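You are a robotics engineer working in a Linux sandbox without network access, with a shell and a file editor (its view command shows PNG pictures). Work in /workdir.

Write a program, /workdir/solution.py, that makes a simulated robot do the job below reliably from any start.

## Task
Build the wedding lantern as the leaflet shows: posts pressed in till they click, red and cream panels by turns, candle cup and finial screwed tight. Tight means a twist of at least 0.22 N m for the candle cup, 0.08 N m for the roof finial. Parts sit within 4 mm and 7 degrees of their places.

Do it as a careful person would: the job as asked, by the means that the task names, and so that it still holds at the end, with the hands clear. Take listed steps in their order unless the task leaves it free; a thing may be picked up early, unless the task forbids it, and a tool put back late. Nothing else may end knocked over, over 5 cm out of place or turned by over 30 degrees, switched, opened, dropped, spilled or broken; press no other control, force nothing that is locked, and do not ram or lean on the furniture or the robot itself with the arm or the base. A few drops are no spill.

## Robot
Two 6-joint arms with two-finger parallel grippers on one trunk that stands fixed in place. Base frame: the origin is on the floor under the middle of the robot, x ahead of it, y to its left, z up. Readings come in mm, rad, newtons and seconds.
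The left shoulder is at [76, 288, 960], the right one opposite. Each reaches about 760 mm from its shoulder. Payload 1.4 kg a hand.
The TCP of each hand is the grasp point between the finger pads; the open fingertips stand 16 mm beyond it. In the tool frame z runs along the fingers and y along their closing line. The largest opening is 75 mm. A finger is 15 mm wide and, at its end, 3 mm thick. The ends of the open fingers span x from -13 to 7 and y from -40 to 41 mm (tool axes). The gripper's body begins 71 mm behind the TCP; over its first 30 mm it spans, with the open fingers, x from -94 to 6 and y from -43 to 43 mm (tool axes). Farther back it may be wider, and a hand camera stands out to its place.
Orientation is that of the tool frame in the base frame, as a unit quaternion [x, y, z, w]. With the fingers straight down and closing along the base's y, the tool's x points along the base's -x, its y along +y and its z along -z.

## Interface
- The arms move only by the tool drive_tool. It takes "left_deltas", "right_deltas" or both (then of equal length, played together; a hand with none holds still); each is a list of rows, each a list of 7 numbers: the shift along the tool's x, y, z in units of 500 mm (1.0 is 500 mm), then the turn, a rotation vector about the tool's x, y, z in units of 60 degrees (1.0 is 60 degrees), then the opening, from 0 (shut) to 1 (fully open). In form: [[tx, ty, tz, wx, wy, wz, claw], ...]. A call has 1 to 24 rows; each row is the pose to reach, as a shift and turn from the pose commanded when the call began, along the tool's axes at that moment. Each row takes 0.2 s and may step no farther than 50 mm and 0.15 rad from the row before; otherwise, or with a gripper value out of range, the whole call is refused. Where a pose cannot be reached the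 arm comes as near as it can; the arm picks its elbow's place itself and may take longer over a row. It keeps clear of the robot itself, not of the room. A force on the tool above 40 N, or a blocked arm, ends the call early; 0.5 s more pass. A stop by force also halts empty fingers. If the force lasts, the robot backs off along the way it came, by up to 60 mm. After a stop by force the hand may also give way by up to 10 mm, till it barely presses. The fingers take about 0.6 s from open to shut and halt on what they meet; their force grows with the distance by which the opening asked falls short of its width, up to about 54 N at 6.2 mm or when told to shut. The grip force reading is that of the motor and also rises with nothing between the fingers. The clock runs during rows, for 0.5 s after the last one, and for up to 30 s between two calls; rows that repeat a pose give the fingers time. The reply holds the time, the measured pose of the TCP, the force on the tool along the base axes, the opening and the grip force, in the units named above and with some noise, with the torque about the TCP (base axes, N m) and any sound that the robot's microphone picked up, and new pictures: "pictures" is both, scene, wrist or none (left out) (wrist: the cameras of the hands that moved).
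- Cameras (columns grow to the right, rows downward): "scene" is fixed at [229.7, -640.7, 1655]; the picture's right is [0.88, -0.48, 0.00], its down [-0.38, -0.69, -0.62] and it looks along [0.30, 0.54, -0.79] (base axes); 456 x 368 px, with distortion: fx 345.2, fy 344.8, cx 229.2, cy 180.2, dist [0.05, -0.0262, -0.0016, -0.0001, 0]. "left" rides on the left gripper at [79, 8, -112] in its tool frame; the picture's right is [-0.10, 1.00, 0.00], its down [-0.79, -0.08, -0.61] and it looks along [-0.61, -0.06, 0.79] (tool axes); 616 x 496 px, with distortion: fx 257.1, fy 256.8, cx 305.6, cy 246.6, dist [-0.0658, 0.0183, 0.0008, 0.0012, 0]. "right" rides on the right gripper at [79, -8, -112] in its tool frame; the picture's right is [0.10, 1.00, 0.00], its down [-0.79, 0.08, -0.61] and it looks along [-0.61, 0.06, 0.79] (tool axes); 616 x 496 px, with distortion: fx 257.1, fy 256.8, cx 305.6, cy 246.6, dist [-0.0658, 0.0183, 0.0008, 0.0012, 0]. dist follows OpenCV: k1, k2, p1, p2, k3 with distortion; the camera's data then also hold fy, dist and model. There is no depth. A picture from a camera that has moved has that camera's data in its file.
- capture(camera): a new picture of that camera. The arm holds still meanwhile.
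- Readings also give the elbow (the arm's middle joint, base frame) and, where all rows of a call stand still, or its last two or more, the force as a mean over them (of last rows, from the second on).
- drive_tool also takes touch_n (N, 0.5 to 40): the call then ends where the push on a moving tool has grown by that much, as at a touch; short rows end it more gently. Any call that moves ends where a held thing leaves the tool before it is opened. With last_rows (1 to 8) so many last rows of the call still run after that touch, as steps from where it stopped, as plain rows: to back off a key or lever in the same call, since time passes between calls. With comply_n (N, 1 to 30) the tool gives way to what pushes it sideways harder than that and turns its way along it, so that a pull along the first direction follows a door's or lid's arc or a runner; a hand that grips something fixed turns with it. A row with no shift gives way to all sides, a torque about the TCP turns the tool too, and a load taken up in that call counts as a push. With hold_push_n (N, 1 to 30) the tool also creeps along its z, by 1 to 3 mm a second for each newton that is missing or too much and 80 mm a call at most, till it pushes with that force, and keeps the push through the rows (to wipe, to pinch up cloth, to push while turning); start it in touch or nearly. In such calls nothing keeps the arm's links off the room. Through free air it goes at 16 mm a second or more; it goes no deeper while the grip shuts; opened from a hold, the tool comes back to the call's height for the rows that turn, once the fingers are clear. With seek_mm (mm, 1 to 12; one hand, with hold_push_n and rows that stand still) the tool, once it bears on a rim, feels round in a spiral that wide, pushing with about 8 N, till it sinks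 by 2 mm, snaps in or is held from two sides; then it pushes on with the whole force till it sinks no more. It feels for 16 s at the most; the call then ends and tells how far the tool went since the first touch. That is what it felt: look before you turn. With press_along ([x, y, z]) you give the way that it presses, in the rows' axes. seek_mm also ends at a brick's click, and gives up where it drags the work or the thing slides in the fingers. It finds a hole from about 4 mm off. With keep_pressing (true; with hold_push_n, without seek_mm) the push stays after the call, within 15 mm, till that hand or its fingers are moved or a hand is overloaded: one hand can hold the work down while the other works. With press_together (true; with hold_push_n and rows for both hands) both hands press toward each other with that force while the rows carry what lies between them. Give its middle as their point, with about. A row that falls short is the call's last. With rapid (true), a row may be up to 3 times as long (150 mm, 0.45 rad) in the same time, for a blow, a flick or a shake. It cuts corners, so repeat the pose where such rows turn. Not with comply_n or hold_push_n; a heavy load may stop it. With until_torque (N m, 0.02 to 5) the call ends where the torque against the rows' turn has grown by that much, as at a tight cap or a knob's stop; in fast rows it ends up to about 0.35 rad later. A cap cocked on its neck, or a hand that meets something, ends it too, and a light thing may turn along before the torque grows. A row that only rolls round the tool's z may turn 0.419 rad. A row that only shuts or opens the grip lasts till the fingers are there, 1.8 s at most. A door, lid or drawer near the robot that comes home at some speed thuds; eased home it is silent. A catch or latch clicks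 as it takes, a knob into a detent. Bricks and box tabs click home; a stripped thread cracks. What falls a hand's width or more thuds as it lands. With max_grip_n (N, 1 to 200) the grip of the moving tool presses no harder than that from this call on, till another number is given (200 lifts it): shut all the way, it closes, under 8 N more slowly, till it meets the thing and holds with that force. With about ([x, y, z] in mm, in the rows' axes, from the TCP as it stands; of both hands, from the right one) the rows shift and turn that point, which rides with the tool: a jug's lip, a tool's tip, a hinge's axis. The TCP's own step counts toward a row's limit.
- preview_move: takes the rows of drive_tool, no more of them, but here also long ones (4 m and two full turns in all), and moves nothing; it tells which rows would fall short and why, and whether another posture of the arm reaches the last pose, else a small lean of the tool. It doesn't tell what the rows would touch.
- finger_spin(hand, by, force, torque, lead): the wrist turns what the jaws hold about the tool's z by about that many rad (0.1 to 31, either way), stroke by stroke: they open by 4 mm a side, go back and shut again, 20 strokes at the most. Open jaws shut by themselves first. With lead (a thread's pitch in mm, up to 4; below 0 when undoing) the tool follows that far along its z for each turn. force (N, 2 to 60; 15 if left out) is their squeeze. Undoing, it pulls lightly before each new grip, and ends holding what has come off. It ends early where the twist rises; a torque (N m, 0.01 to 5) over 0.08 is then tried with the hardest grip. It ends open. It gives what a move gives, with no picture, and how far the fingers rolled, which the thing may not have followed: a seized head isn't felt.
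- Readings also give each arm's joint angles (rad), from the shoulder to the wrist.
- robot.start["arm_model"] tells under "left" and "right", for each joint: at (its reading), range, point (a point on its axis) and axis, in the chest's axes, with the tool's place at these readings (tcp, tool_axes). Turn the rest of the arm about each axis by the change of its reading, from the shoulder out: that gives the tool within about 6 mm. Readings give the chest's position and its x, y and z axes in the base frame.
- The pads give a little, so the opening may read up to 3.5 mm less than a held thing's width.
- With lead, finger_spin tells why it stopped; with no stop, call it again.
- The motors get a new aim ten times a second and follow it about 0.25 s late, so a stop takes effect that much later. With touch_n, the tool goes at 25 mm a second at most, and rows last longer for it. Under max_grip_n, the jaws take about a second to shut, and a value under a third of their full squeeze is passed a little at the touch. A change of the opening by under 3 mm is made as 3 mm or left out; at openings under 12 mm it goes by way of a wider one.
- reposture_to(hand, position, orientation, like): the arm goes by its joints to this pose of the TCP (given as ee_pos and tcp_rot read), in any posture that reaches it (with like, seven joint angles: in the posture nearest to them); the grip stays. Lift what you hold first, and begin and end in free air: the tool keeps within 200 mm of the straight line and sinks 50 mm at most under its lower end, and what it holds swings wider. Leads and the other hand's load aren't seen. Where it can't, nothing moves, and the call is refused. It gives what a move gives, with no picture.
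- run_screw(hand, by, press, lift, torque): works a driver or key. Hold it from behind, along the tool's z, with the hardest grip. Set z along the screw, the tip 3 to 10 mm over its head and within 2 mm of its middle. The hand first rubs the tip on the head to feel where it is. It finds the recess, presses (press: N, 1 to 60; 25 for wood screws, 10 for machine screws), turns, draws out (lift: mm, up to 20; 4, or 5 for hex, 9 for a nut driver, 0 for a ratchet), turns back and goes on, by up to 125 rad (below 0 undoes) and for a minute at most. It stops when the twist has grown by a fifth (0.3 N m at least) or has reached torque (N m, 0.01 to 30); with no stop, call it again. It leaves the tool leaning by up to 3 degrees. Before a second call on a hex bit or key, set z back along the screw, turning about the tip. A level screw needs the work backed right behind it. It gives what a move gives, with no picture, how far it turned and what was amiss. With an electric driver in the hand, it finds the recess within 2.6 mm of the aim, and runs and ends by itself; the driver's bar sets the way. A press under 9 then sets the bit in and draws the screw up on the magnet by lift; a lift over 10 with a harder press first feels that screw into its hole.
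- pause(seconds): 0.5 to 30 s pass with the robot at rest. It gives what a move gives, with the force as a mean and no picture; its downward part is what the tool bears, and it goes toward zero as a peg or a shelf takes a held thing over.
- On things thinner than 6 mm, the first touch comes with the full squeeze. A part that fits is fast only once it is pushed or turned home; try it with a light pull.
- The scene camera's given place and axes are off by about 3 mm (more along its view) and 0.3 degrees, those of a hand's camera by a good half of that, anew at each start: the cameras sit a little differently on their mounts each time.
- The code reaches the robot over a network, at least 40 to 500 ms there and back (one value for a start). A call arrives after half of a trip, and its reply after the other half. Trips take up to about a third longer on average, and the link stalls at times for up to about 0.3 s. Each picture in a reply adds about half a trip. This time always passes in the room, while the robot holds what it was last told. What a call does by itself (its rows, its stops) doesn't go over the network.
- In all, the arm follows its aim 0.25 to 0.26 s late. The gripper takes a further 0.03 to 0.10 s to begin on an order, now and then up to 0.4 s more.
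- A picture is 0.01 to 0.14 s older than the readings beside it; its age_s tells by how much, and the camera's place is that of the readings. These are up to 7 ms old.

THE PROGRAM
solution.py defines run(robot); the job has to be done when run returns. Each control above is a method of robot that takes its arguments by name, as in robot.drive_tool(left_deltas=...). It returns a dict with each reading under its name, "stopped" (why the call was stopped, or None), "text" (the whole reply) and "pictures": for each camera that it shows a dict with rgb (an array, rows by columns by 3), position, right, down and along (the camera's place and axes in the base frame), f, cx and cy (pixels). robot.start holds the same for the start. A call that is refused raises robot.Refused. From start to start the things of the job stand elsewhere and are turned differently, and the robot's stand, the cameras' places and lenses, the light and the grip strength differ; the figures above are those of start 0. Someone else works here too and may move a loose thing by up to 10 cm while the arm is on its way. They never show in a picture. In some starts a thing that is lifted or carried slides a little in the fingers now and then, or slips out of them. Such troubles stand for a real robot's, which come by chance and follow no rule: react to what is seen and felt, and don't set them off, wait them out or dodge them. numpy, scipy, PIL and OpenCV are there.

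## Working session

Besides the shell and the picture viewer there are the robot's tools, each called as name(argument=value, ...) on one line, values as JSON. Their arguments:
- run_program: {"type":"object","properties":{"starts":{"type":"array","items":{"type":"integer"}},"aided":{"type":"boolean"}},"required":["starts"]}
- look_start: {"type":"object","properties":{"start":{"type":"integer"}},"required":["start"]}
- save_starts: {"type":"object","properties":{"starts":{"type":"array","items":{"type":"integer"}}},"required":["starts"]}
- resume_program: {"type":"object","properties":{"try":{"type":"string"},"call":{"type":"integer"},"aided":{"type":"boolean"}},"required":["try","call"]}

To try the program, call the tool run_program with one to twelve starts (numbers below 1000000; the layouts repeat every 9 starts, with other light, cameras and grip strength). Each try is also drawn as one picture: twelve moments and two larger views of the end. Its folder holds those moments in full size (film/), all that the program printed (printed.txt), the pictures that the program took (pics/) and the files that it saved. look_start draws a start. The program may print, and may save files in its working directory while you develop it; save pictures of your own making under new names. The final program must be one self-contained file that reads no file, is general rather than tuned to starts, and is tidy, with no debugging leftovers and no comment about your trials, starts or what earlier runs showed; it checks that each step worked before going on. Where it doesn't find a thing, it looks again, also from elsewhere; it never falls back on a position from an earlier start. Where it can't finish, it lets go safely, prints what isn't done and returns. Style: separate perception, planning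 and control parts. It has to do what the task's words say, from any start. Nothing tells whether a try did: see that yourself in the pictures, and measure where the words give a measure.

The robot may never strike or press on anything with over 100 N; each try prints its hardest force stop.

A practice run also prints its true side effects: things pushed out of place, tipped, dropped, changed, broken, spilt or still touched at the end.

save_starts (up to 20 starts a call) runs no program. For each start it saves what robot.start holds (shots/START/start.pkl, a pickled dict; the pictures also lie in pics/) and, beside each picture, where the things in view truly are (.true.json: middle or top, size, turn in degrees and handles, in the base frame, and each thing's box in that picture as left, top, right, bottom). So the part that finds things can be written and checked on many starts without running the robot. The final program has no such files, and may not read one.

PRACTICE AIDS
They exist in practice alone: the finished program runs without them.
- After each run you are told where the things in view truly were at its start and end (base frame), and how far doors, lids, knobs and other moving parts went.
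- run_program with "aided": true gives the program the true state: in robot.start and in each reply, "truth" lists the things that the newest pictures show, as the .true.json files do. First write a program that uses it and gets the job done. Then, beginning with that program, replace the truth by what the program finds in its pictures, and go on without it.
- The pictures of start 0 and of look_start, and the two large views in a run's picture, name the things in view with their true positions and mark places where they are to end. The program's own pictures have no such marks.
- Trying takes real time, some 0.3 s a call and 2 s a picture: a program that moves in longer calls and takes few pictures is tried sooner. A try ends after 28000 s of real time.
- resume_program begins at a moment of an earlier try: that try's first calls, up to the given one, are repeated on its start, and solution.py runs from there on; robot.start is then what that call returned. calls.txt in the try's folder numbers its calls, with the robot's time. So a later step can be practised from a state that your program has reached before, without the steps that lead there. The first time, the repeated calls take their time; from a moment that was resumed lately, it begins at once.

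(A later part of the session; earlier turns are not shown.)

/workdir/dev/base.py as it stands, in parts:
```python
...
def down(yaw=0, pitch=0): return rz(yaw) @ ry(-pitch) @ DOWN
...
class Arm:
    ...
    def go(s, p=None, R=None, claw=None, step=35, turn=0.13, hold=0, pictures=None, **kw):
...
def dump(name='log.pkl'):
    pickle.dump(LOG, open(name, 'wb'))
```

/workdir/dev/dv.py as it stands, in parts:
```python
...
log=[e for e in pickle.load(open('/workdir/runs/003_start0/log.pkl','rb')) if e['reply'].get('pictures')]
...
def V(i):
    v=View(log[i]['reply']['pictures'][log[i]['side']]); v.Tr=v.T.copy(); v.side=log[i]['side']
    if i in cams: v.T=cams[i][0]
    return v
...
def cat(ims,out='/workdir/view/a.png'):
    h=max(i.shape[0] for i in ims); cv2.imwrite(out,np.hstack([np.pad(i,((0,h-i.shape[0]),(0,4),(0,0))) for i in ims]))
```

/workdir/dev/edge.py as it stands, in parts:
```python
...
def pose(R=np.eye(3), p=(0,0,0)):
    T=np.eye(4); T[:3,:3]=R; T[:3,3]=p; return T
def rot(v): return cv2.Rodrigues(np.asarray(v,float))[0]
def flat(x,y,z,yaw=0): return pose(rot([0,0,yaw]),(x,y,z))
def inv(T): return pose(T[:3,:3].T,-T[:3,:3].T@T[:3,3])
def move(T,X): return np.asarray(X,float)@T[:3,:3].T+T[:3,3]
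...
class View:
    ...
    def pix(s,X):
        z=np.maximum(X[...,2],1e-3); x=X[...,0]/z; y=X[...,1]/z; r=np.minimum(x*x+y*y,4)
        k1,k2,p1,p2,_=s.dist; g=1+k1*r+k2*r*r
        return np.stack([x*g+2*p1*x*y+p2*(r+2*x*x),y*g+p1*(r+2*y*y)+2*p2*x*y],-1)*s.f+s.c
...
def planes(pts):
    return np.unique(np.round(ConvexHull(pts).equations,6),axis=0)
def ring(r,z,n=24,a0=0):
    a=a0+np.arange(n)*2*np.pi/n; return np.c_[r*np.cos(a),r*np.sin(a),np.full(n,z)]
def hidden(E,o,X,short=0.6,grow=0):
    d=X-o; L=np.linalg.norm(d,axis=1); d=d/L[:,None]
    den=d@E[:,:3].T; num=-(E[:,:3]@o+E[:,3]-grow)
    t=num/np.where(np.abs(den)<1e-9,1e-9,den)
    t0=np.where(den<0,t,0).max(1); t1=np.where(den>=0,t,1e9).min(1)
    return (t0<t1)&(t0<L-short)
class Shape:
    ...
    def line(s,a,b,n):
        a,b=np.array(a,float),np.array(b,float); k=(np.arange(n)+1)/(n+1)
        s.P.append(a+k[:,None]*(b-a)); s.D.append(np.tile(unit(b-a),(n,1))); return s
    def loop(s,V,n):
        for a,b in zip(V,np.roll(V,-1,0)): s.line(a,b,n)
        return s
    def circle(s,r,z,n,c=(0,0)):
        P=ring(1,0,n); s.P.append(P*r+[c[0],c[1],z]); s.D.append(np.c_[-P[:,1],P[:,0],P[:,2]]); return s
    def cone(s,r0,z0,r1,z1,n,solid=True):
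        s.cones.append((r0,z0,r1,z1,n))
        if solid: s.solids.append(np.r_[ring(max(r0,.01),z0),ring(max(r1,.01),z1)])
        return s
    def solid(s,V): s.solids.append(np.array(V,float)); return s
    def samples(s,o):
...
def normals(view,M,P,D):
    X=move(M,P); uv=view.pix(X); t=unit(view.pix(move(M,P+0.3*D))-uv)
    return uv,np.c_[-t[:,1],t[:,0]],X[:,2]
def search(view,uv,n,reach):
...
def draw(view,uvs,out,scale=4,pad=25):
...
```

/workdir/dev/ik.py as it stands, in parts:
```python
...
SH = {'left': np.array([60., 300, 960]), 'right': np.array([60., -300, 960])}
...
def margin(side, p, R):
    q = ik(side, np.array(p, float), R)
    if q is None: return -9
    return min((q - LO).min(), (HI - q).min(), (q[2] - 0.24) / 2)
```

View /workdir/view/a.png

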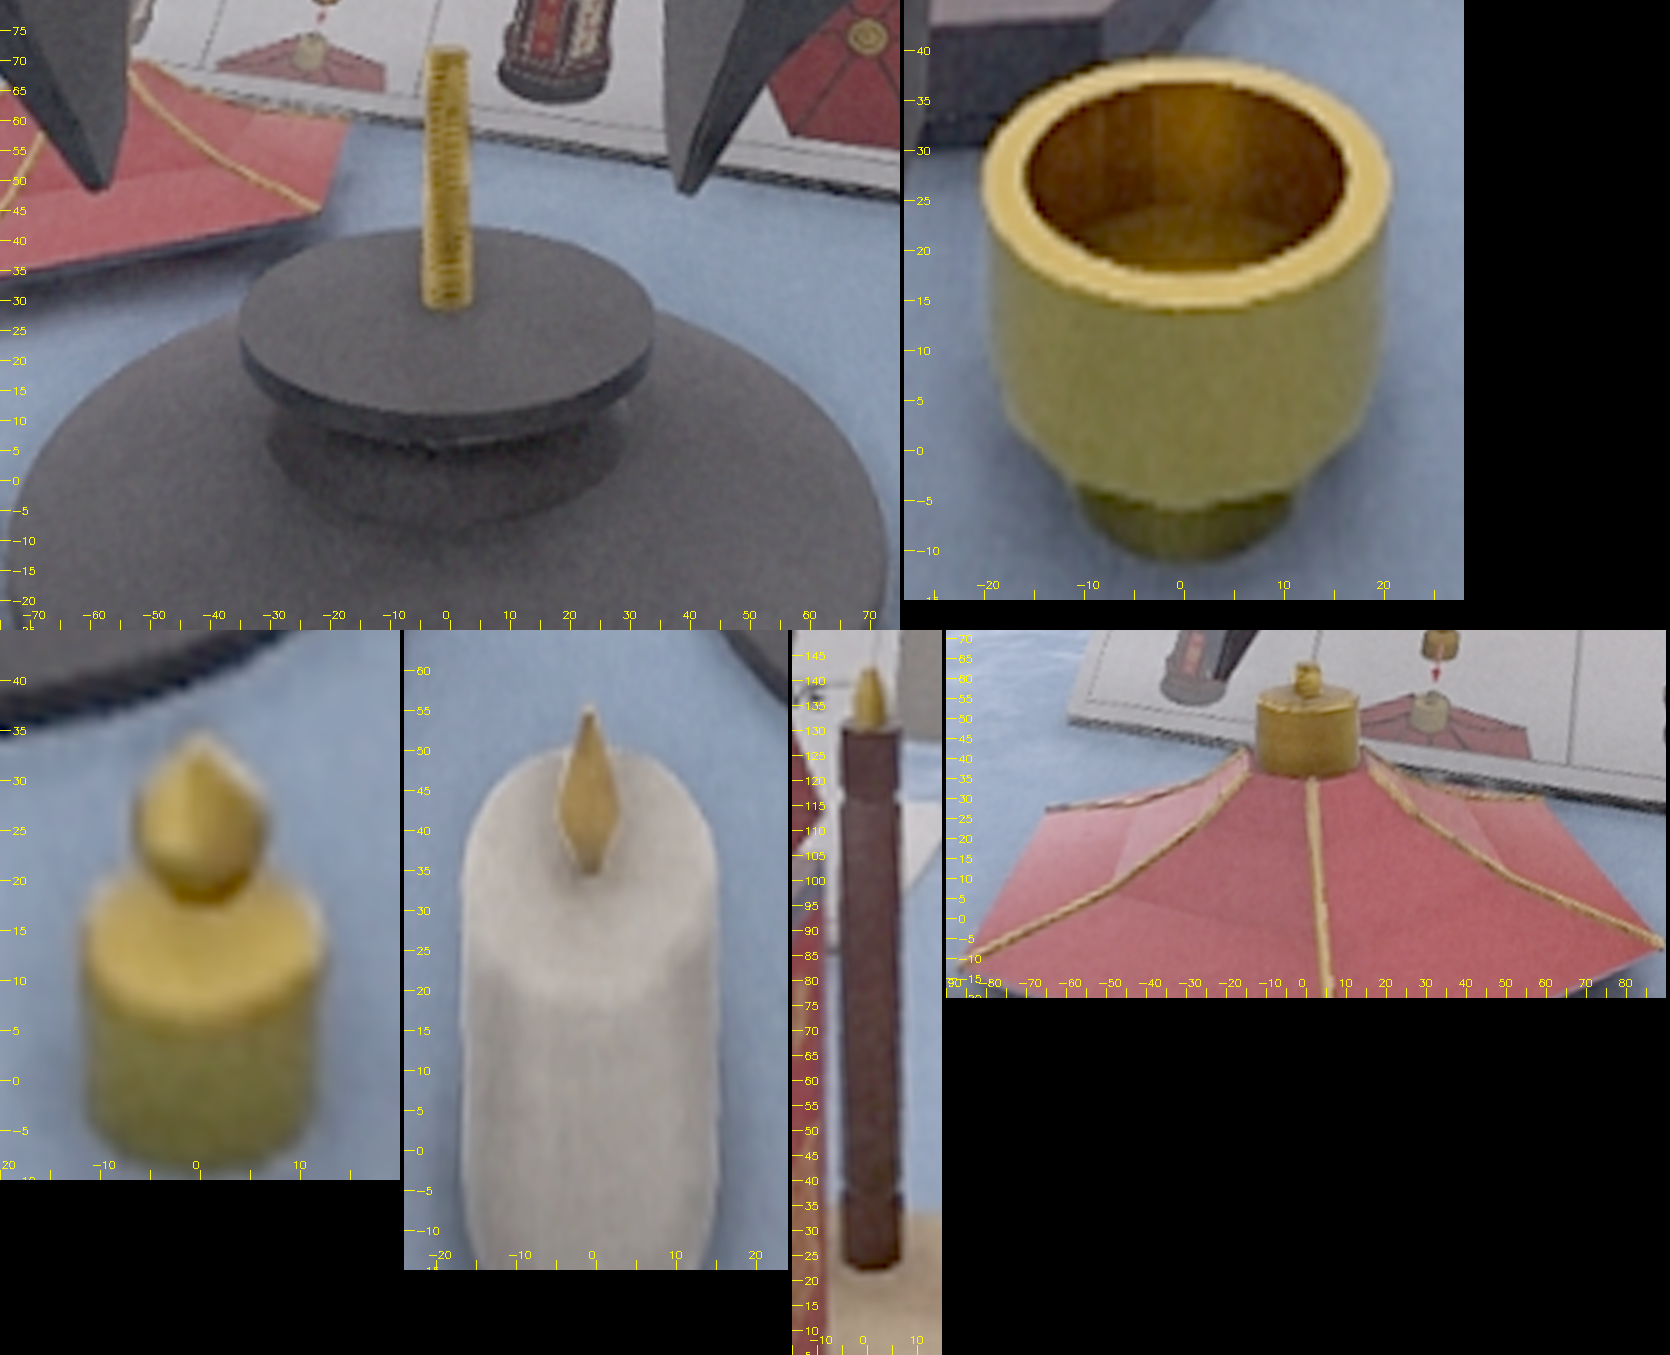

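```bash
cd /workdir; cat > dev/e3.py <<'E'
def rad(side, p, pitch, dyaw=0):
    a = np.degrees(np.arctan2(p[1] - SH[side][1], p[0] - SH[side][0]))
    return down(a + dyaw, pitch)
def G(A, p, pitch, dyaw=0, **kw):
    R = rad(A.side, p, pitch, dyaw)
    for k in np.linspace(0, 1, 11):
        Q = A.R @ Rot.from_rotvec(Rot.from_matrix(A.R.T @ R).as_rotvec() * k).as_matrix()
        m = margin(A.side, A.p + (np.array(p) - A.p) * k, Q)
        if m < 0.02:
            print('UNREACH', p, pitch, k, m); return
    return A.go(p, R, **kw)
def run(robot):
    L = Arm(robot, 'left'); Rr = Arm(robot, 'right')
    G(L, [350, 300, 980], 20)
    G(L, [450, 300, 1100], 75)
    for c in (1, .55, .17, 0): L.go(claw=c, hold=4, pictures='wrist')
    G(L, [350, 300, 980], 20, claw=1)
    G(Rr, [400, -400, 1000], 30)
    G(Rr, [450, -400, 1100], 75)
    for c in (1, .55, .17, 0): Rr.go(claw=c, hold=4, pictures='wrist')
    G(Rr, [560, -100, 950], 35, claw=.5)
    G(Rr, [603, -60, 850], 35, pictures='wrist')
    G(Rr, [603, -60, 806], 35, pictures='wrist', step=15)
    Rr.go(claw=0, hold=5, pictures='both'); print(Rr.last['text'])
    print(robot.pause(seconds=1)['text'])
    for k in range(4):
        Rr.go(Rr.p + [0, 0, 5], hold=3, pictures='both')
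    print(Rr.last['text'])
    Rr.go(Rr.p + [0, 0, -20], step=5, hold=2)
    Rr.go(claw=.5, hold=4, pictures='both')
    Rr.go(Rr.p + [0, 0, 60], pictures='both')
    dump()
E
cat dev/ik.py dev/base.py dev/e3.py > solution.py
```

```text
(no output)
```

run_program(starts=[0])

```text
start 0: the program ran to its end; ended at 44 s after 25 calls; force stops 0; side effects: none; picture: runs/004_start0/film.png
truly, at the start (base frame, mm): lantern deck middle [533.0, 154.0, 756.0], turned -98.0 degrees; battery candle middle [460.0, -56.0, 768.0], turned -119.0 degrees; wedding panel middle [477.0, -225.0, 803.0], turned -90.0 degrees; blossom panel middle [476.0, -387.0, 803.0], turned -90.0 degrees; wedding panel middle [477.0, -279.0, 803.0], turned -90.0 degrees; blossom panel middle [476.0, -441.0, 803.0], turned -90.0 degrees; wedding panel middle [476.0, -333.0, 803.0], turned -90.0 degrees; blossom panel middle [475.0, -495.0, 803.0], turned -90.0 degrees; lantern crown middle [661.0, 361.0, 748.0], turned -98.0 degrees; lantern roof middle [696.0, 180.0, 772.0], turned -96.0 degrees; candle cup middle [493.0, 36.0, 754.0], turned -108.0 degrees; lantern post middle [548.0, -226.0, 818.0], turned -90.0 degrees; lantern post middle [548.0, -280.0, 818.0], turned -90.0 degrees; lantern post middle [547.0, -334.0, 818.0], turned -90.0 degrees; lantern post middle [547.0, -388.0, 818.0], turned -90.0 degrees; lantern post middle [547.0, -442.0, 818.0], turned -90.0 degrees
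truly, at the end (base frame, mm): lantern deck middle [533.0, 154.0, 756.0], turned -98.0 degrees; battery candle middle [460.0, -56.0, 768.0], turned -119.0 degrees; wedding panel middle [477.0, -225.0, 803.0], turned -90.0 degrees; blossom panel middle [476.0, -387.0, 803.0], turned -90.0 degrees; wedding panel middle [477.0, -279.0, 803.0], turned -90.0 degrees; blossom panel middle [476.0, -441.0, 803.0], turned -90.0 degrees; wedding panel middle [476.0, -333.0, 803.0], turned -90.0 degrees; blossom panel middle [475.0, -495.0, 803.0], turned -90.0 degrees; lantern crown middle [661.0, 361.0, 748.0], turned -98.0 degrees; lantern roof middle [696.0, 180.0, 772.0], turned -96.0 degrees; candle cup middle [493.0, 36.0, 754.0], turned -108.0 degrees; lantern post middle [548.0, -226.0, 818.0], turned -90.0 degrees; lantern post middle [548.0, -280.0, 818.0], turned -90.0 degrees; lantern post middle [547.0, -334.0, 818.0], turned -90.0 degrees; lantern post middle [547.0, -388.0, 818.0], turned -90.0 degrees; lantern post middle [547.0, -442.0, 818.0], turned -90.0 degrees
]
chest position: [-0.1, -0.1, 959.9]
chest axes: [[1.0, 0.0, 0.0001], [0.0, 1.0, 0.0], [-0.0001, 0.0, 1.0]]
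time_s: 33.4
left_ee_pos: [349.8, 300.1, 981.0]
left_tcp_rot: [-0.001, 0.985, -0.001, 0.174]
left_wrist_force: [-2.2, 0.5, -1.3]
left_mean force: [-1.74, 0.25, -0.78]
left_moment: [0.04, 0.0, -0.02]
left_width: 74.8
left_grasp_force: 0.1
left_joint angles: [-0.002, -0.089, 0.0, 1.904, 0.976, 1.567, 0.002]
left_elbow: [56.8, 300.0, 1222.9]
right_ee_pos: [601.9, -59.1, 806.1]
right_tcp_rot: [-0.196, 0.933, 0.064, 0.295]
right_wrist_force: [-1.5, -1.1, 1.7]
right_mean force: [-1.6, -0.64, 1.2]
right_moment: [-0.01, -0.04, 0.02]
right_width: 7.2
right_grasp_force: 54.3
right_joint angles: [0.417, 1.037, 0.0, 1.038, 0.452, 1.569, 0.005]
right_elbow: [285.9, -200.0, 1094.1]
chest position: [-0.1, -0.1, 959.9]
chest axes: [[1.0, 0.0, 0.0001], [0.0, 1.0, 0.0], [-0.0001, 0.0, 1.0]]
right t 34.7 cmd [603. -60. 811.] err [-0.9  0.8 -3.3] [ 0.2   0.21 -0.06] F [-2.6, -2.1, -5.8] w 7.2 None
right t 36.2 cmd [603. -60. 816.] err [-3.1  0.5 -7.9] [-0.13  0.73 -0.11] F [-2.6, -1.4, -7.2] w 7.2 None
right t 37.6 cmd [603. -60. 821.] err [ -6.   -1.2 -11.9] [-0.45  1.52 -0.03] F [1.9, 0.9, -10.8] w 7.2 None
right t 39.0 cmd [603. -60. 826.] err [-10.8  -4.  -16.6] [-1.18  2.73 -0.07] F [2.9, 1.5, -11.8] w 7.2 None
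time_s: 39.0
left_ee_pos: [349.8, 300.1, 981.0]
left_tcp_rot: [-0.001, 0.985, -0.001, 0.174]
left_wrist_force: [-1.7, 1.3, -1.1]
left_mean force: [-1.83, 0.05, -0.89]
left_moment: [-0.01, -0.01, -0.01]
left_width: 74.8
left_grasp_force: 0.1
left_joint angles: [-0.002, -0.089, 0.0, 1.904, 0.976, 1.567, 0.002]
left_elbow: [56.8, 300.0, 1222.9]
right_ee_pos: [592.2, -64.0, 809.4]
right_tcp_rot: [-0.198, 0.941, 0.057, 0.27]
right_wrist_force: [2.9, 1.5, -11.8]
right_mean force: [4.12, 1.85, -13.17]
right_moment: [0.06, -0.12, -0.01]
right_width: 7.2
right_grasp_force: 54.7
right_joint angles: [0.417, 1.033, 0.0, 1.012, 0.538, 1.571, 0.002]
right_elbow: [286.0, -200.0, 1094.9]
right joints allow a turn about the tool's z of: [2.094, -2.094]
chest position: [0.2, -0.1, 959.9]
chest axes: [[1.0, 0.0, -0.0002], [0.0, 1.0, 0.0], [0.0002, 0.0, 1.0]]
right t 41.2 cmd [603. -60. 806.] err [-11.6  -4.3  -1.7] [-1.05  2.61 -0.02] F [2.3, 1.5, 9.6] w 7.2 None
right t 43.0 cmd [603. -60. 806.] err [-2.6 -0.4 -0.3] [-0.33  0.47 -0.09] F [-3.4, -1.9, -0.2] w 37.2 None
right t 44.0 cmd [603. -60. 866.] err [ 0.3  0.5 -1.8] [-0.04  0.12  0.01] F [-2.5, -1.2, -1.2] w 37.2 None
```

```bash
cd /workdir; ls runs/004_start0/pics/*.png | xargs -n1 basename | tr '\n' ' '; python3 dev/sheet.py 4 16 17 18 23 25 26 -k 150 130 470 440 -s 1.7 -c 3
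```

```text
000_left.png 000_right.png 000_scene.png 003_left.png 005_left.png 006_left.png 007_left.png 013_right.png 014_right.png 015_right.png 017_right.png 019_right.png 021_right.png 022_right.png 022_scene.png 024_right.png 024_scene.png 025_right.png 025_scene.png 026_right.png 026_scene.png 027_right.png 027_scene.png 029_right.png 029_scene.png 030_right.png 030_scene.png 
```

View /workdir/view/a.png

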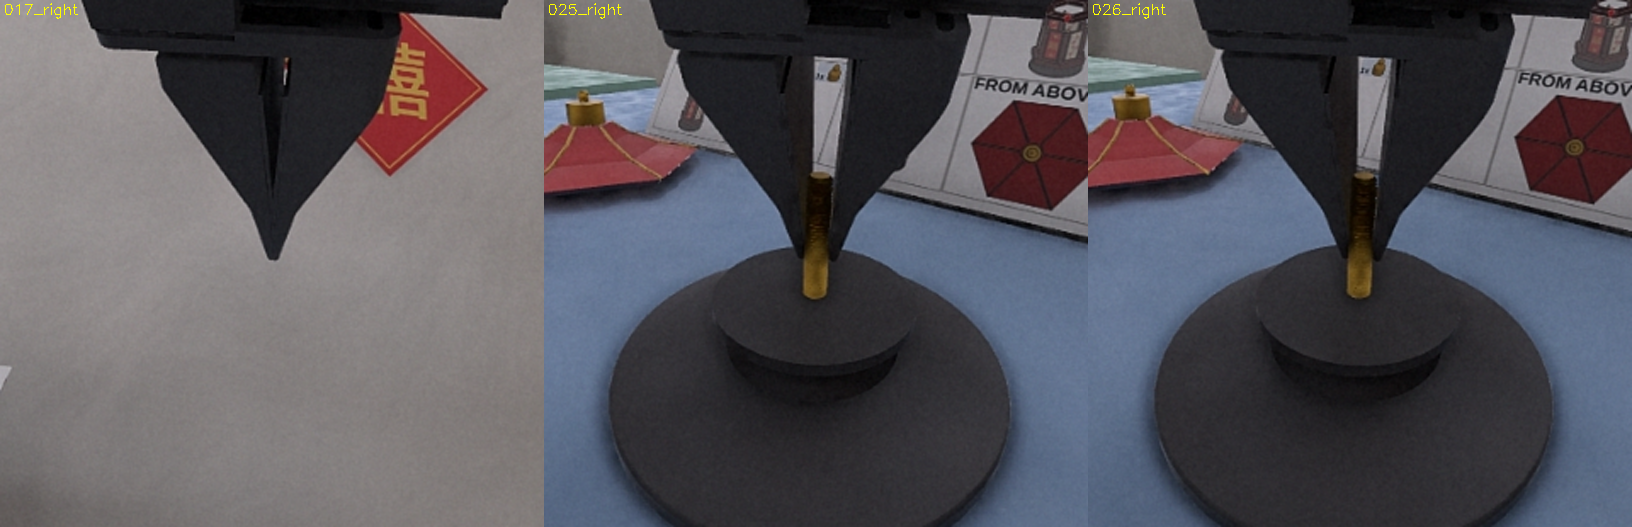

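```bash
cd /workdir; python3 dev/sheet.py 4 0_s 22_s 27_s 30_s -k 205 150 295 230 -s 4 -c 4 -o b;  python3 dev/sheet.py 4 21 22 27 29 -k 190 200 430 450 -s 1.5 -c 4; python3 -c "
import cv2,numpy as np
cv2.imwrite('view/a.png',np.vstack([cv2.imread('view/a.png'),cv2.imread('view/b.png')]))"
```

```text
(no output)
```

View /workdir/view/a.png

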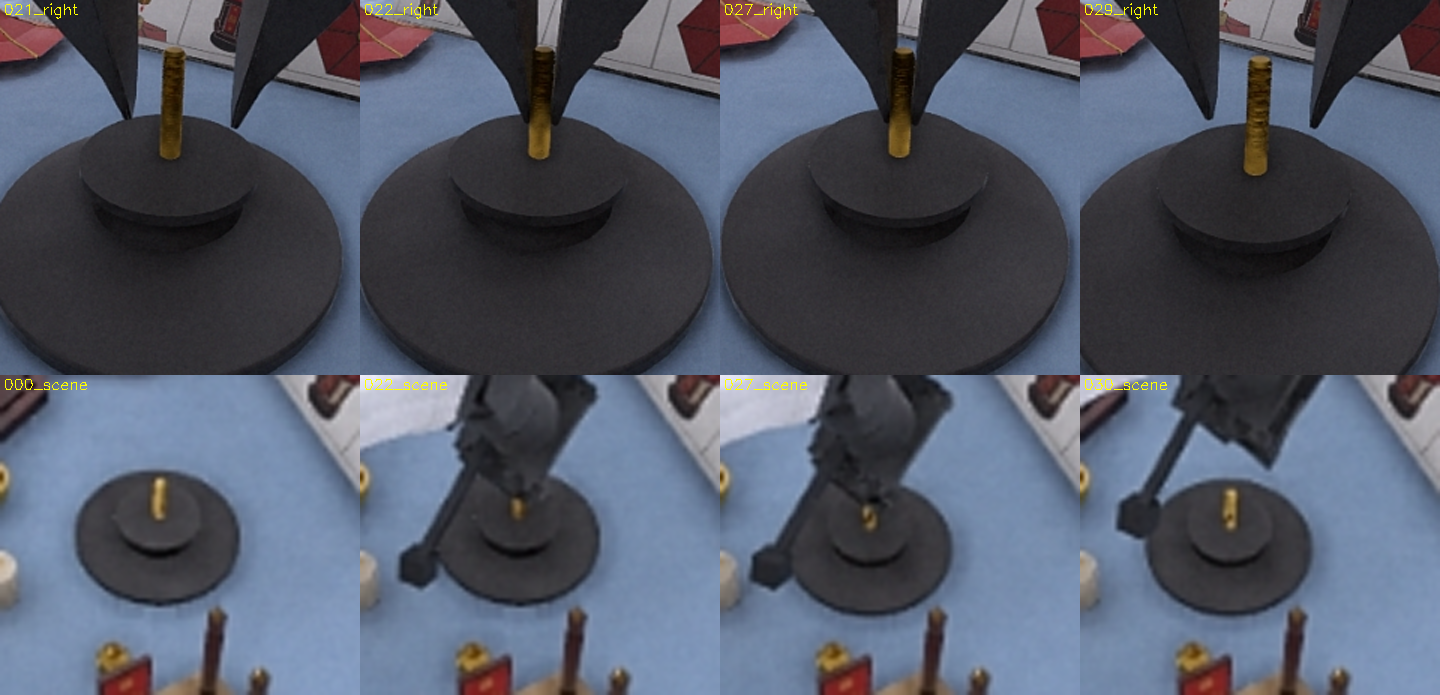

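```bash
cd /workdir/dev; cat > t6.py <<'E'
from dv import *
def top(v,x0,x1,y0,y1,z,s=2.5):
    xs=np.arange(x1,x0,-1/s); ys=np.arange(y1,y0,-1/s)
    X=np.stack(np.broadcast_arrays(xs[:,None],ys[None,:],z),-1)
    uv=v.pix(move(inv(v.T),X)).astype(np.float32)
    im=cv2.remap(v.rgb,uv[...,0],uv[...,1],cv2.INTER_CUBIC)[...,::-1]; im=(255*(im/255.)**.7).astype(np.uint8).copy()
    for k in range(x0,x1,20): y=int((x1-k)*s); cv2.line(im,(0,y),(10,y),(0,255,255)); cv2.putText(im,str(k),(12,y+4),0,.35,(0,255,255))
    for k in range(y0,y1,20): x=int((y1-k)*s); cv2.line(im,(x,0),(x,10),(0,255,255)); cv2.putText(im,str(k),(x-12,22),0,.35,(0,255,255))
    return im
a=top(V(38),420,600,-560,-160,766,2.2); b=top(V(39),420,600,-560,-160,766,2.2)
l4=[e for e in pickle.load(open('/workdir/runs/004_start0/log.pkl','rb')) if e['reply'].get('pictures')]
ims=[]
for e,sg in ((l4[4],1),(l4[4],-1),(l4[0],1)):
    sd=e['side']; v=View(e['reply']['pictures'][sd]); E=pose(Rot.from_quat(e['reply'][sd+'_tcp_rot']).as_matrix(),e['reply'][sd+'_ee_pos']); C=inv(E)@v.T
    s=4; xs=np.arange(-110,30,1/s); zs=np.arange(-85,25,1/s)
    X=np.stack(np.broadcast_arrays(xs[None,:],sg*37.5,zs[:,None]),-1); uv=v.pix(move(inv(C),X)).astype(np.float32)
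    im=cv2.remap(v.rgb,uv[...,0],uv[...,1],cv2.INTER_CUBIC)[...,::-1]; im=(255*(im/255.)**.5).astype(np.uint8).copy()
    for k in range(-80,25,10): y=int((k+85)*s); cv2.line(im,(0,y),(10,y),(0,255,255)); cv2.putText(im,str(k),(12,y+4),0,.35,(0,255,255))
    for k in range(-100,30,10): x=int((k+110)*s); cv2.line(im,(x,430),(x,440),(0,255,255)); cv2.putText(im,str(k),(x-12,425),0,.35,(0,255,255))
    ims.append(im)
A=np.hstack([a,b]); B=np.hstack(ims); B=np.pad(B,((0,0),(0,A.shape[1]-B.shape[1]),(0,0)))
cv2.imwrite('/workdir/view/a.png',np.vstack([A,B]))
E
python3 t6.py
```

```text
(no output)
```

View /workdir/view/a.png

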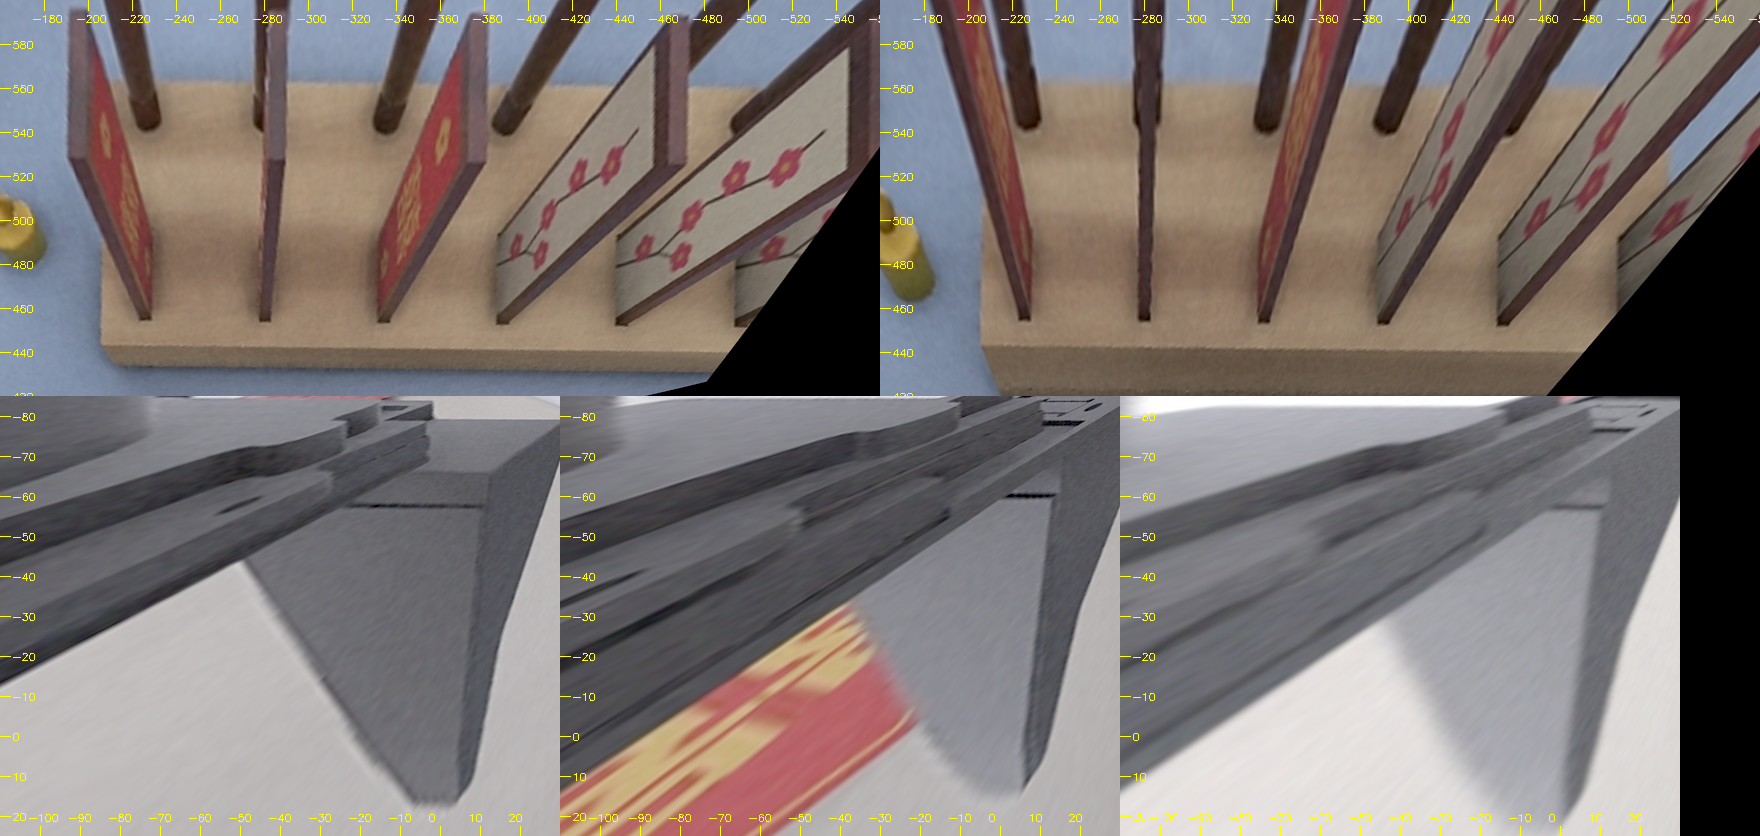

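```bash
cd /workdir/dev; cat > ba.py <<'E'
from dv import *
import sys
from scipy.optimize import least_squares
masks=pickle.load(open('masks.pkl','rb'))
GAM=float(sys.argv[1]) if len(sys.argv)>1 else 1
G=dict(dt=18,dR=58,dh=4.4,sw=2.8,sl=20.5,sa=50.23,hr=16.2,hz=33,hh=4.4,ct=16,ci=46,ch=3.5,cR=58,
 fr=70,fz=5,ur=34,uz=30,uz0=26,sr=4,sz=71,kr=20,ki=16.2,kz=29,kz1=12,kn=11,
 nr=15.5,nz=36,nf=57,ir=12,iz=14,ib=6.8,ibz=25,it=34,
 rR=84,rz=8,rz0=5,rm=52,rmz=21,rh=13,rhz=56,rhz0=40,rs=3.2,rsz=64,
 kx=155,ky0=-60,ky1=60,kt=26,pp=45,pr=6.2,pz=130,pt=142,pb=3.2,qq=-26,qz=121,qw=20,qt=2.5)
def box(x0,x1,y0,y1,z0,z1): return np.array([[x0,y0,z0],[x1,y0,z0],[x1,y1,z0],[x0,y1,z0],[x0,y0,z1],[x1,y0,z1],[x1,y1,z1],[x0,y1,z1]],float)
def deck(g):
    t=g['dt'];s=Shape(); s.loop(ring(74,t,6),10).loop(ring(74,0,6),6).solid(np.r_[ring(74,0,6),ring(74,t,6)])
    for k in range(6):
        c=ring(g['dR'],t,6)[k]; s.circle(g['dh'],t,8,c[:2]); Q=rot([0,0,np.pi/3*k+np.pi/6])
        for w in(-g['sw'],g['sw']): s.line(Q@[g['sa']+w,-g['sl'],t],Q@[g['sa']+w,g['sl'],t],5)
        for l in(-g['sl'],g['sl']): s.line(Q@[g['sa']-2,l,t],Q@[g['sa']+2,l,t],1)
    s.circle(g['hr'],g['hz'],24).circle(g['hr'],t,24).cone(g['hr'],t,g['hr'],g['hz'],3).circle(g['hh'],g['hz'],8)
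    return s
def crown(g):
    t=g['ct'];s=Shape(); s.loop(ring(74,t,6),10).loop(ring(74,0,6),6).solid(np.r_[ring(74,0,6),ring(74,t,6)]).loop(ring(g['ci'],t,6),8)
    for k in range(6): s.circle(g['ch'],t,8,ring(g['cR'],t,6)[k][:2])
    return s
def foot(g):
    return Shape().circle(g['fr'],g['fz'],48).circle(g['fr'],0,48).solid(np.r_[ring(g['fr']-.2,0,48),ring(g['fr']-.2,g['fz'],48),ring(28,12)]).circle(g['ur'],g['uz'],32).circle(g['ur'],g['uz0'],32).cone(g['ur'],g['uz0'],g['ur'],g['uz'],1).cone(g['sr'],g['uz'],g['sr'],g['sz'],8).circle(g['sr'],g['sz'],8).circle(g['sr'],g['uz'],8)
def cup(g):
    return Shape().circle(g['kr'],g['kz'],32).circle(g['ki'],g['kz'],32).cone(g['kr'],g['kz1'],g['kr'],g['kz'],4).circle(g['kr'],g['kz1'],32).circle(g['kn'],0,20).cone(g['kn'],0,g['kn'],6,1)
def candle(g):
    return Shape().circle(g['nr'],0,24).circle(g['nr'],g['nz'],24).cone(g['nr'],0,g['nr'],g['nz'],6).cone(4,44,.8,g['nf'],2)
def finial(g):
    return Shape().circle(g['ir'],0,24).circle(g['ir'],g['iz'],24).cone(g['ir'],0,g['ir'],g['iz'],4).cone(g['ib'],g['ibz'],.5,g['it'],3)
def roof(g):
    s=Shape().loop(ring(g['rR'],g['rz'],6),10).loop(ring(g['rR'],g['rz0'],6),6).solid(np.r_[ring(g['rR'],g['rz0'],6),ring(g['rR'],g['rz'],6),ring(g['rm'],g['rmz'],6)]).solid(np.r_[ring(g['rm'],g['rmz'],6),ring(15,g['rhz0'],6)])
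    return s.circle(g['rh'],g['rhz'],20).circle(g['rh'],g['rhz0'],20).cone(g['rh'],g['rhz0'],g['rh'],g['rhz'],4).cone(g['rs'],g['rhz'],g['rs'],g['rsz'],2).circle(g['rs'],g['rsz'],8)
def rack(g):
    B=box(-g['kx'],g['kx'],g['ky0'],g['ky1'],0,g['kt']); s=Shape().loop(B[4:],14).loop(B[:4],10).solid(B)
    for k in range(4): s.line(B[k],B[k+4],2)
    return s
def post(g):
    return Shape().cone(g['pr'],g['kt'],g['pr'],g['pz'],10).circle(g['pr'],g['kt'],10).circle(g['pr'],g['pz'],10).cone(g['pb'],g['pz'],1.3,g['pt'],2).circle(1.3,g['pt'],6)
def panel(g):
    B=box(-g['qt'],g['qt'],-g['qw'],g['qw'],g['kt'],g['qz']); s=Shape().loop(B[4:],3).solid(B)
    for k in range(4): s.line(B[k],B[k+4],6)
    return s
Pz=dict(deck=[533,154,-98],crown=[661,361,-98],foot=[600,-68,0],cup=[493,36,0],candle=[460,-56,0],finial=[507,-158.5,0],roof=[678,81,-97],rack=[502.5,-360.5,-90.3])
def things(g,Pz,i):
    F=lambda n:flat(Pz[n][0],Pz[n][1],740,np.radians(Pz[n][2]))
    o=[(n,globals()[n](g),F(n)) for n in Pz if n!='roof' or i>17]
    po,pa=post(g),panel(g)
    for k in range(6):
        o.append(('post',po,F('rack')@flat(54*k-135,g['pp'],0))); o.append(('panel',pa,F('rack')@flat(54*k-135,g['qq'],0)))
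    return o
def allpts(th,T):
    PP=[];DD=[]
    for n,s,M in th:
        P,D=s.samples(move(inv(M),T[:3,3])); PP.append(move(M,P)); DD.append(D@M[:3,:3].T)
    return np.vstack(PP),np.vstack(DD),np.concatenate([np.full(len(p),j) for j,p in enumerate(PP)])
def vis(v,th,T):
    P,D,own=allpts(th,T); uv,n,z=normals(v,inv(T),P,D)
    k=(z>30)&(z<330)&(uv[:,0]>5)&(uv[:,0]<610)&(uv[:,1]>5)&(uv[:,1]<490)
    k[k]&=masks[v.side][uv[k,1].astype(int),uv[k,0].astype(int)]==0
    for j,(nm,s,M) in enumerate(th):
        for S in s.solids:
            E=planes(move(M,S)); k&=~np.where(own==j,hidden(E,T[:3,3],P,.3,-.15),hidden(E,T[:3,3],P,3,1.5))
    return k,P,D,own
def upd(T,x): return T@pose(rot(x[:3]),x[3:])
if __name__=='__main__':
    ids=[i for i in cams if i!=6]+[25,37,40]; views={i:V(i) for i in ids}
    for i,j in((25,23),(37,36),(40,39),(28,27)): views[i].T=views[j].T@inv(views[j].Tr)@views[i].Tr
    for v in views.values(): v.img=cv2.GaussianBlur(((v.rgb/255.)**GAM*255).astype(np.float32),(0,0),.7)
    gk=list(G); pk=[(n,c) for n in Pz for c in range(3) if not(c==2 and n in('foot','cup','candle','finial'))]
    for it,reach in enumerate((8,8,6,5,4,3,3,2,2,2,2)):
        nG=len(gk)+len(pk); N=nG+6*len(ids); H=np.zeros((N,N)); b=np.zeros(N); st={}
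        var=[]
        for kk in gk: g=dict(G); g[kk]+=.01; var.append((g,Pz))
        for n,c in pk: p={a:list(x) for a,x in Pz.items()}; p[n][c]+=.01; var.append((G,p))
        tv={e:[things(g,p,e) for g,p in var] for e in(0,99)}
        for m,i in enumerate(ids):
            v=views[i]; th=things(G,Pz,i); k,P,D,own=vis(v,th,v.T); P,D,own=P[k],D[k],own[k]
            uv,n,z=normals(v,inv(v.T),P,D); d,g=search(v,uv,n,reach)
            w=(g>3)/(1+(d/(reach/5))**2)*np.minimum(g/15,1); J=np.zeros((len(P),N)); f=lambda T,P:((v.pix(move(inv(T),P))-uv)*n).sum(1)
            if it>2:
              for a,t in enumerate(tv[99*(i>17)]): J[:,a]=f(v.T,allpts(t,v.T)[0][k])/.01
            for a in range(6): e=np.zeros(6); e[a]=1e-4; J[:,nG+6*m+a]=f(upd(v.T,e),P)/1e-4
            H+=J.T@(J*w[:,None]); b+=J.T@(w*d); st[i]=(len(P),np.mean((np.abs(d)<.5)&(g>3)),uv,uv+n*d[:,None],J[:,nG+6*m:nG+6*m+6],w)
        H+=np.eye(N)*.02
        for a in range(3): H[len(gk)+a,len(gk)+a]+=1e6
        x=np.linalg.solve(H,b)
        for a,kk in enumerate(gk): G[kk]+=x[a]
        for a,(n,c) in enumerate(pk): Pz[n][c]+=x[len(gk)+a]
        for m,i in enumerate(ids): views[i].T=upd(views[i].T,x[nG+6*m:nG+6*m+6])
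    print({i:'%d %.2f'%s[:2] for i,s in st.items()}, np.mean([s[1] for s in st.values()]))
    print({k:round(float(x),2) for k,x in G.items()}); print({k:np.round(x,1).tolist() for k,x in Pz.items()})
    pickle.dump(({i:(v.T,st[i][1]) for i,v in views.items()},G,Pz),open('ba.pkl','wb'))
    cat([draw(views[i],[(st[i][3],(0,0,255)),(st[i][2],(0,255,0))],None,2,10) for i in(33,)])
E
time python3 ba.py 2.2; time python3 ba.py 1
```

```text
{7: '168 0.87', 8: '160 0.88', 9: '161 0.91', 10: '385 0.85', 11: '632 0.83', 12: '436 0.78', 13: '445 0.83', 14: '665 0.80', 15: '721 0.73', 16: '607 0.76', 17: '454 0.69', 23: '418 0.75', 24: '523 0.71', 26: '507 0.79', 27: '370 0.84', 28: '364 0.88', 29: '497 0.75', 30: '483 0.74', 31: '337 0.68', 32: '296 0.69', 33: '616 0.75', 34: '544 0.76', 35: '515 0.79', 36: '515 0.44', 38: '619 0.81', 39: '599 0.80', 25: '298 0.64', 37: '473 0.20', 40: '336 0.31'} 0.7330033346958023
{'dt': 17.9, 'dR': 58.1, 'dh': 4.39, 'sw': 2.98, 'sl': 20.51, 'sa': 50.31, 'hr': 15.95, 'hz': 33.0, 'hh': 4.53, 'ct': 16.26, 'ci': 46.22, 'ch': 4.34, 'cR': 58.07, 'fr': 68.79, 'fz': 3.94, 'ur': 34.03, 'uz': 29.95, 'uz0': 29.91, 'sr': 3.88, 'sz': 71.43, 'kr': 19.84, 'ki': 16.02, 'kz': 29.02, 'kz1': 12.23, 'kn': 12.32, 'nr': 15.42, 'nz': 38.79, 'nf': 57.19, 'ir': 11.96, 'iz': 15.43, 'ib': 8.23, 'ibz': 25.93, 'it': 34.64, 'rR': 84.22, 'rz': 12.81, 'rz0': 12.81, 'rm': 52.0, 'rmz': 21.0, 'rh': 12.89, 'rhz': 55.46, 'rhz0': 39.17, 'rs': 3.62, 'rsz': 63.91, 'kx': 154.95, 'ky0': -59.33, 'ky1': 60.63, 'kt': 25.89, 'pp': 43.51, 'pr': 6.42, 'pz': 131.08, 'pt': 142.34, 'pb': 4.69, 'qq': -27.23, 'qz': 120.89, 'qw': 20.01, 'qt': 2.58}
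{'deck': [533.0, 154.0, -98.0], 'crown': [661.2, 360.0, -97.8], 'foot': [598.5, -68.1, 0.0], 'cup': [492.4, 35.2, 0.0], 'candle': [459.1, -56.5, 0.0], 'finial': [505.2, -158.7, 0.0], 'roof': [677.6, 80.0, -96.9], 'rack': [501.1, -361.1, -90.7]}
{7: '168 0.87', 8: '161 0.86', 9: '161 0.92', 10: '383 0.87', 11: '633 0.82', 12: '433 0.81', 13: '445 0.76', 14: '663 0.74', 15: '722 0.72', 16: '604 0.71', 17: '449 0.61', 23: '410 0.72', 24: '522 0.74', 26: '505 0.75', 27: '352 0.74', 28: '357 0.74', 29: '494 0.78', 30: '481 0.74', 31: '336 0.72', 32: '298 0.72', 33: '615 0.80', 34: '543 0.78', 35: '517 0.80', 36: '513 0.38', 38: '619 0.85', 39: '608 0.82', 25: '287 0.57', 37: '475 0.23', 40: '339 0.30'} 0.7200167350355299
{'dt': 17.54, 'dR': 58.09, 'dh': 4.0, 'sw': 2.63, 'sl': 20.19, 'sa': 50.31, 'hr': 16.03, 'hz': 32.62, 'hh': 4.08, 'ct': 15.62, 'ci': 45.98, 'ch': 3.84, 'cR': 58.06, 'fr': 68.73, 'fz': 3.03, 'ur': 34.01, 'uz': 29.32, 'uz0': 29.27, 'sr': 3.76, 'sz': 70.59, 'kr': 19.83, 'ki': 15.88, 'kz': 28.7, 'kz1': 11.82, 'kn': 12.21, 'nr': 15.43, 'nz': 38.53, 'nf': 56.1, 'ir': 11.94, 'iz': 14.89, 'ib': 8.14, 'ibz': 25.6, 'it': 34.18, 'rR': 84.21, 'rz': 11.66, 'rz0': 6.3, 'rm': 52.0, 'rmz': 21.0, 'rh': 12.69, 'rhz': 54.81, 'rhz0': 38.65, 'rs': 3.46, 'rsz': 63.33, 'kx': 154.96, 'ky0': -59.27, 'ky1': 60.51, 'kt': 25.48, 'pp': 43.61, 'pr': 6.27, 'pz': 130.53, 'pt': 141.69, 'pb': 4.4, 'qq': -27.15, 'qz': 120.42, 'qw': 19.96, 'qt': 2.53}
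{'deck': [533.0, 154.0, -98.0], 'crown': [661.4, 360.2, -97.7], 'foot': [598.6, -68.1, 0.0], 'cup': [492.4, 35.2, 0.0], 'candle': [459.1, -56.5, 0.0], 'finial': [505.1, -158.7, 0.0], 'roof': [677.7, 80.1, -97.0], 'rack': [501.2, -361.1, -90.7]}
real	0m46.990s
user	1m16.987s
sys	0m0.401s

real	0m45.687s
user	1m15.981s
sys	0m0.272s
```

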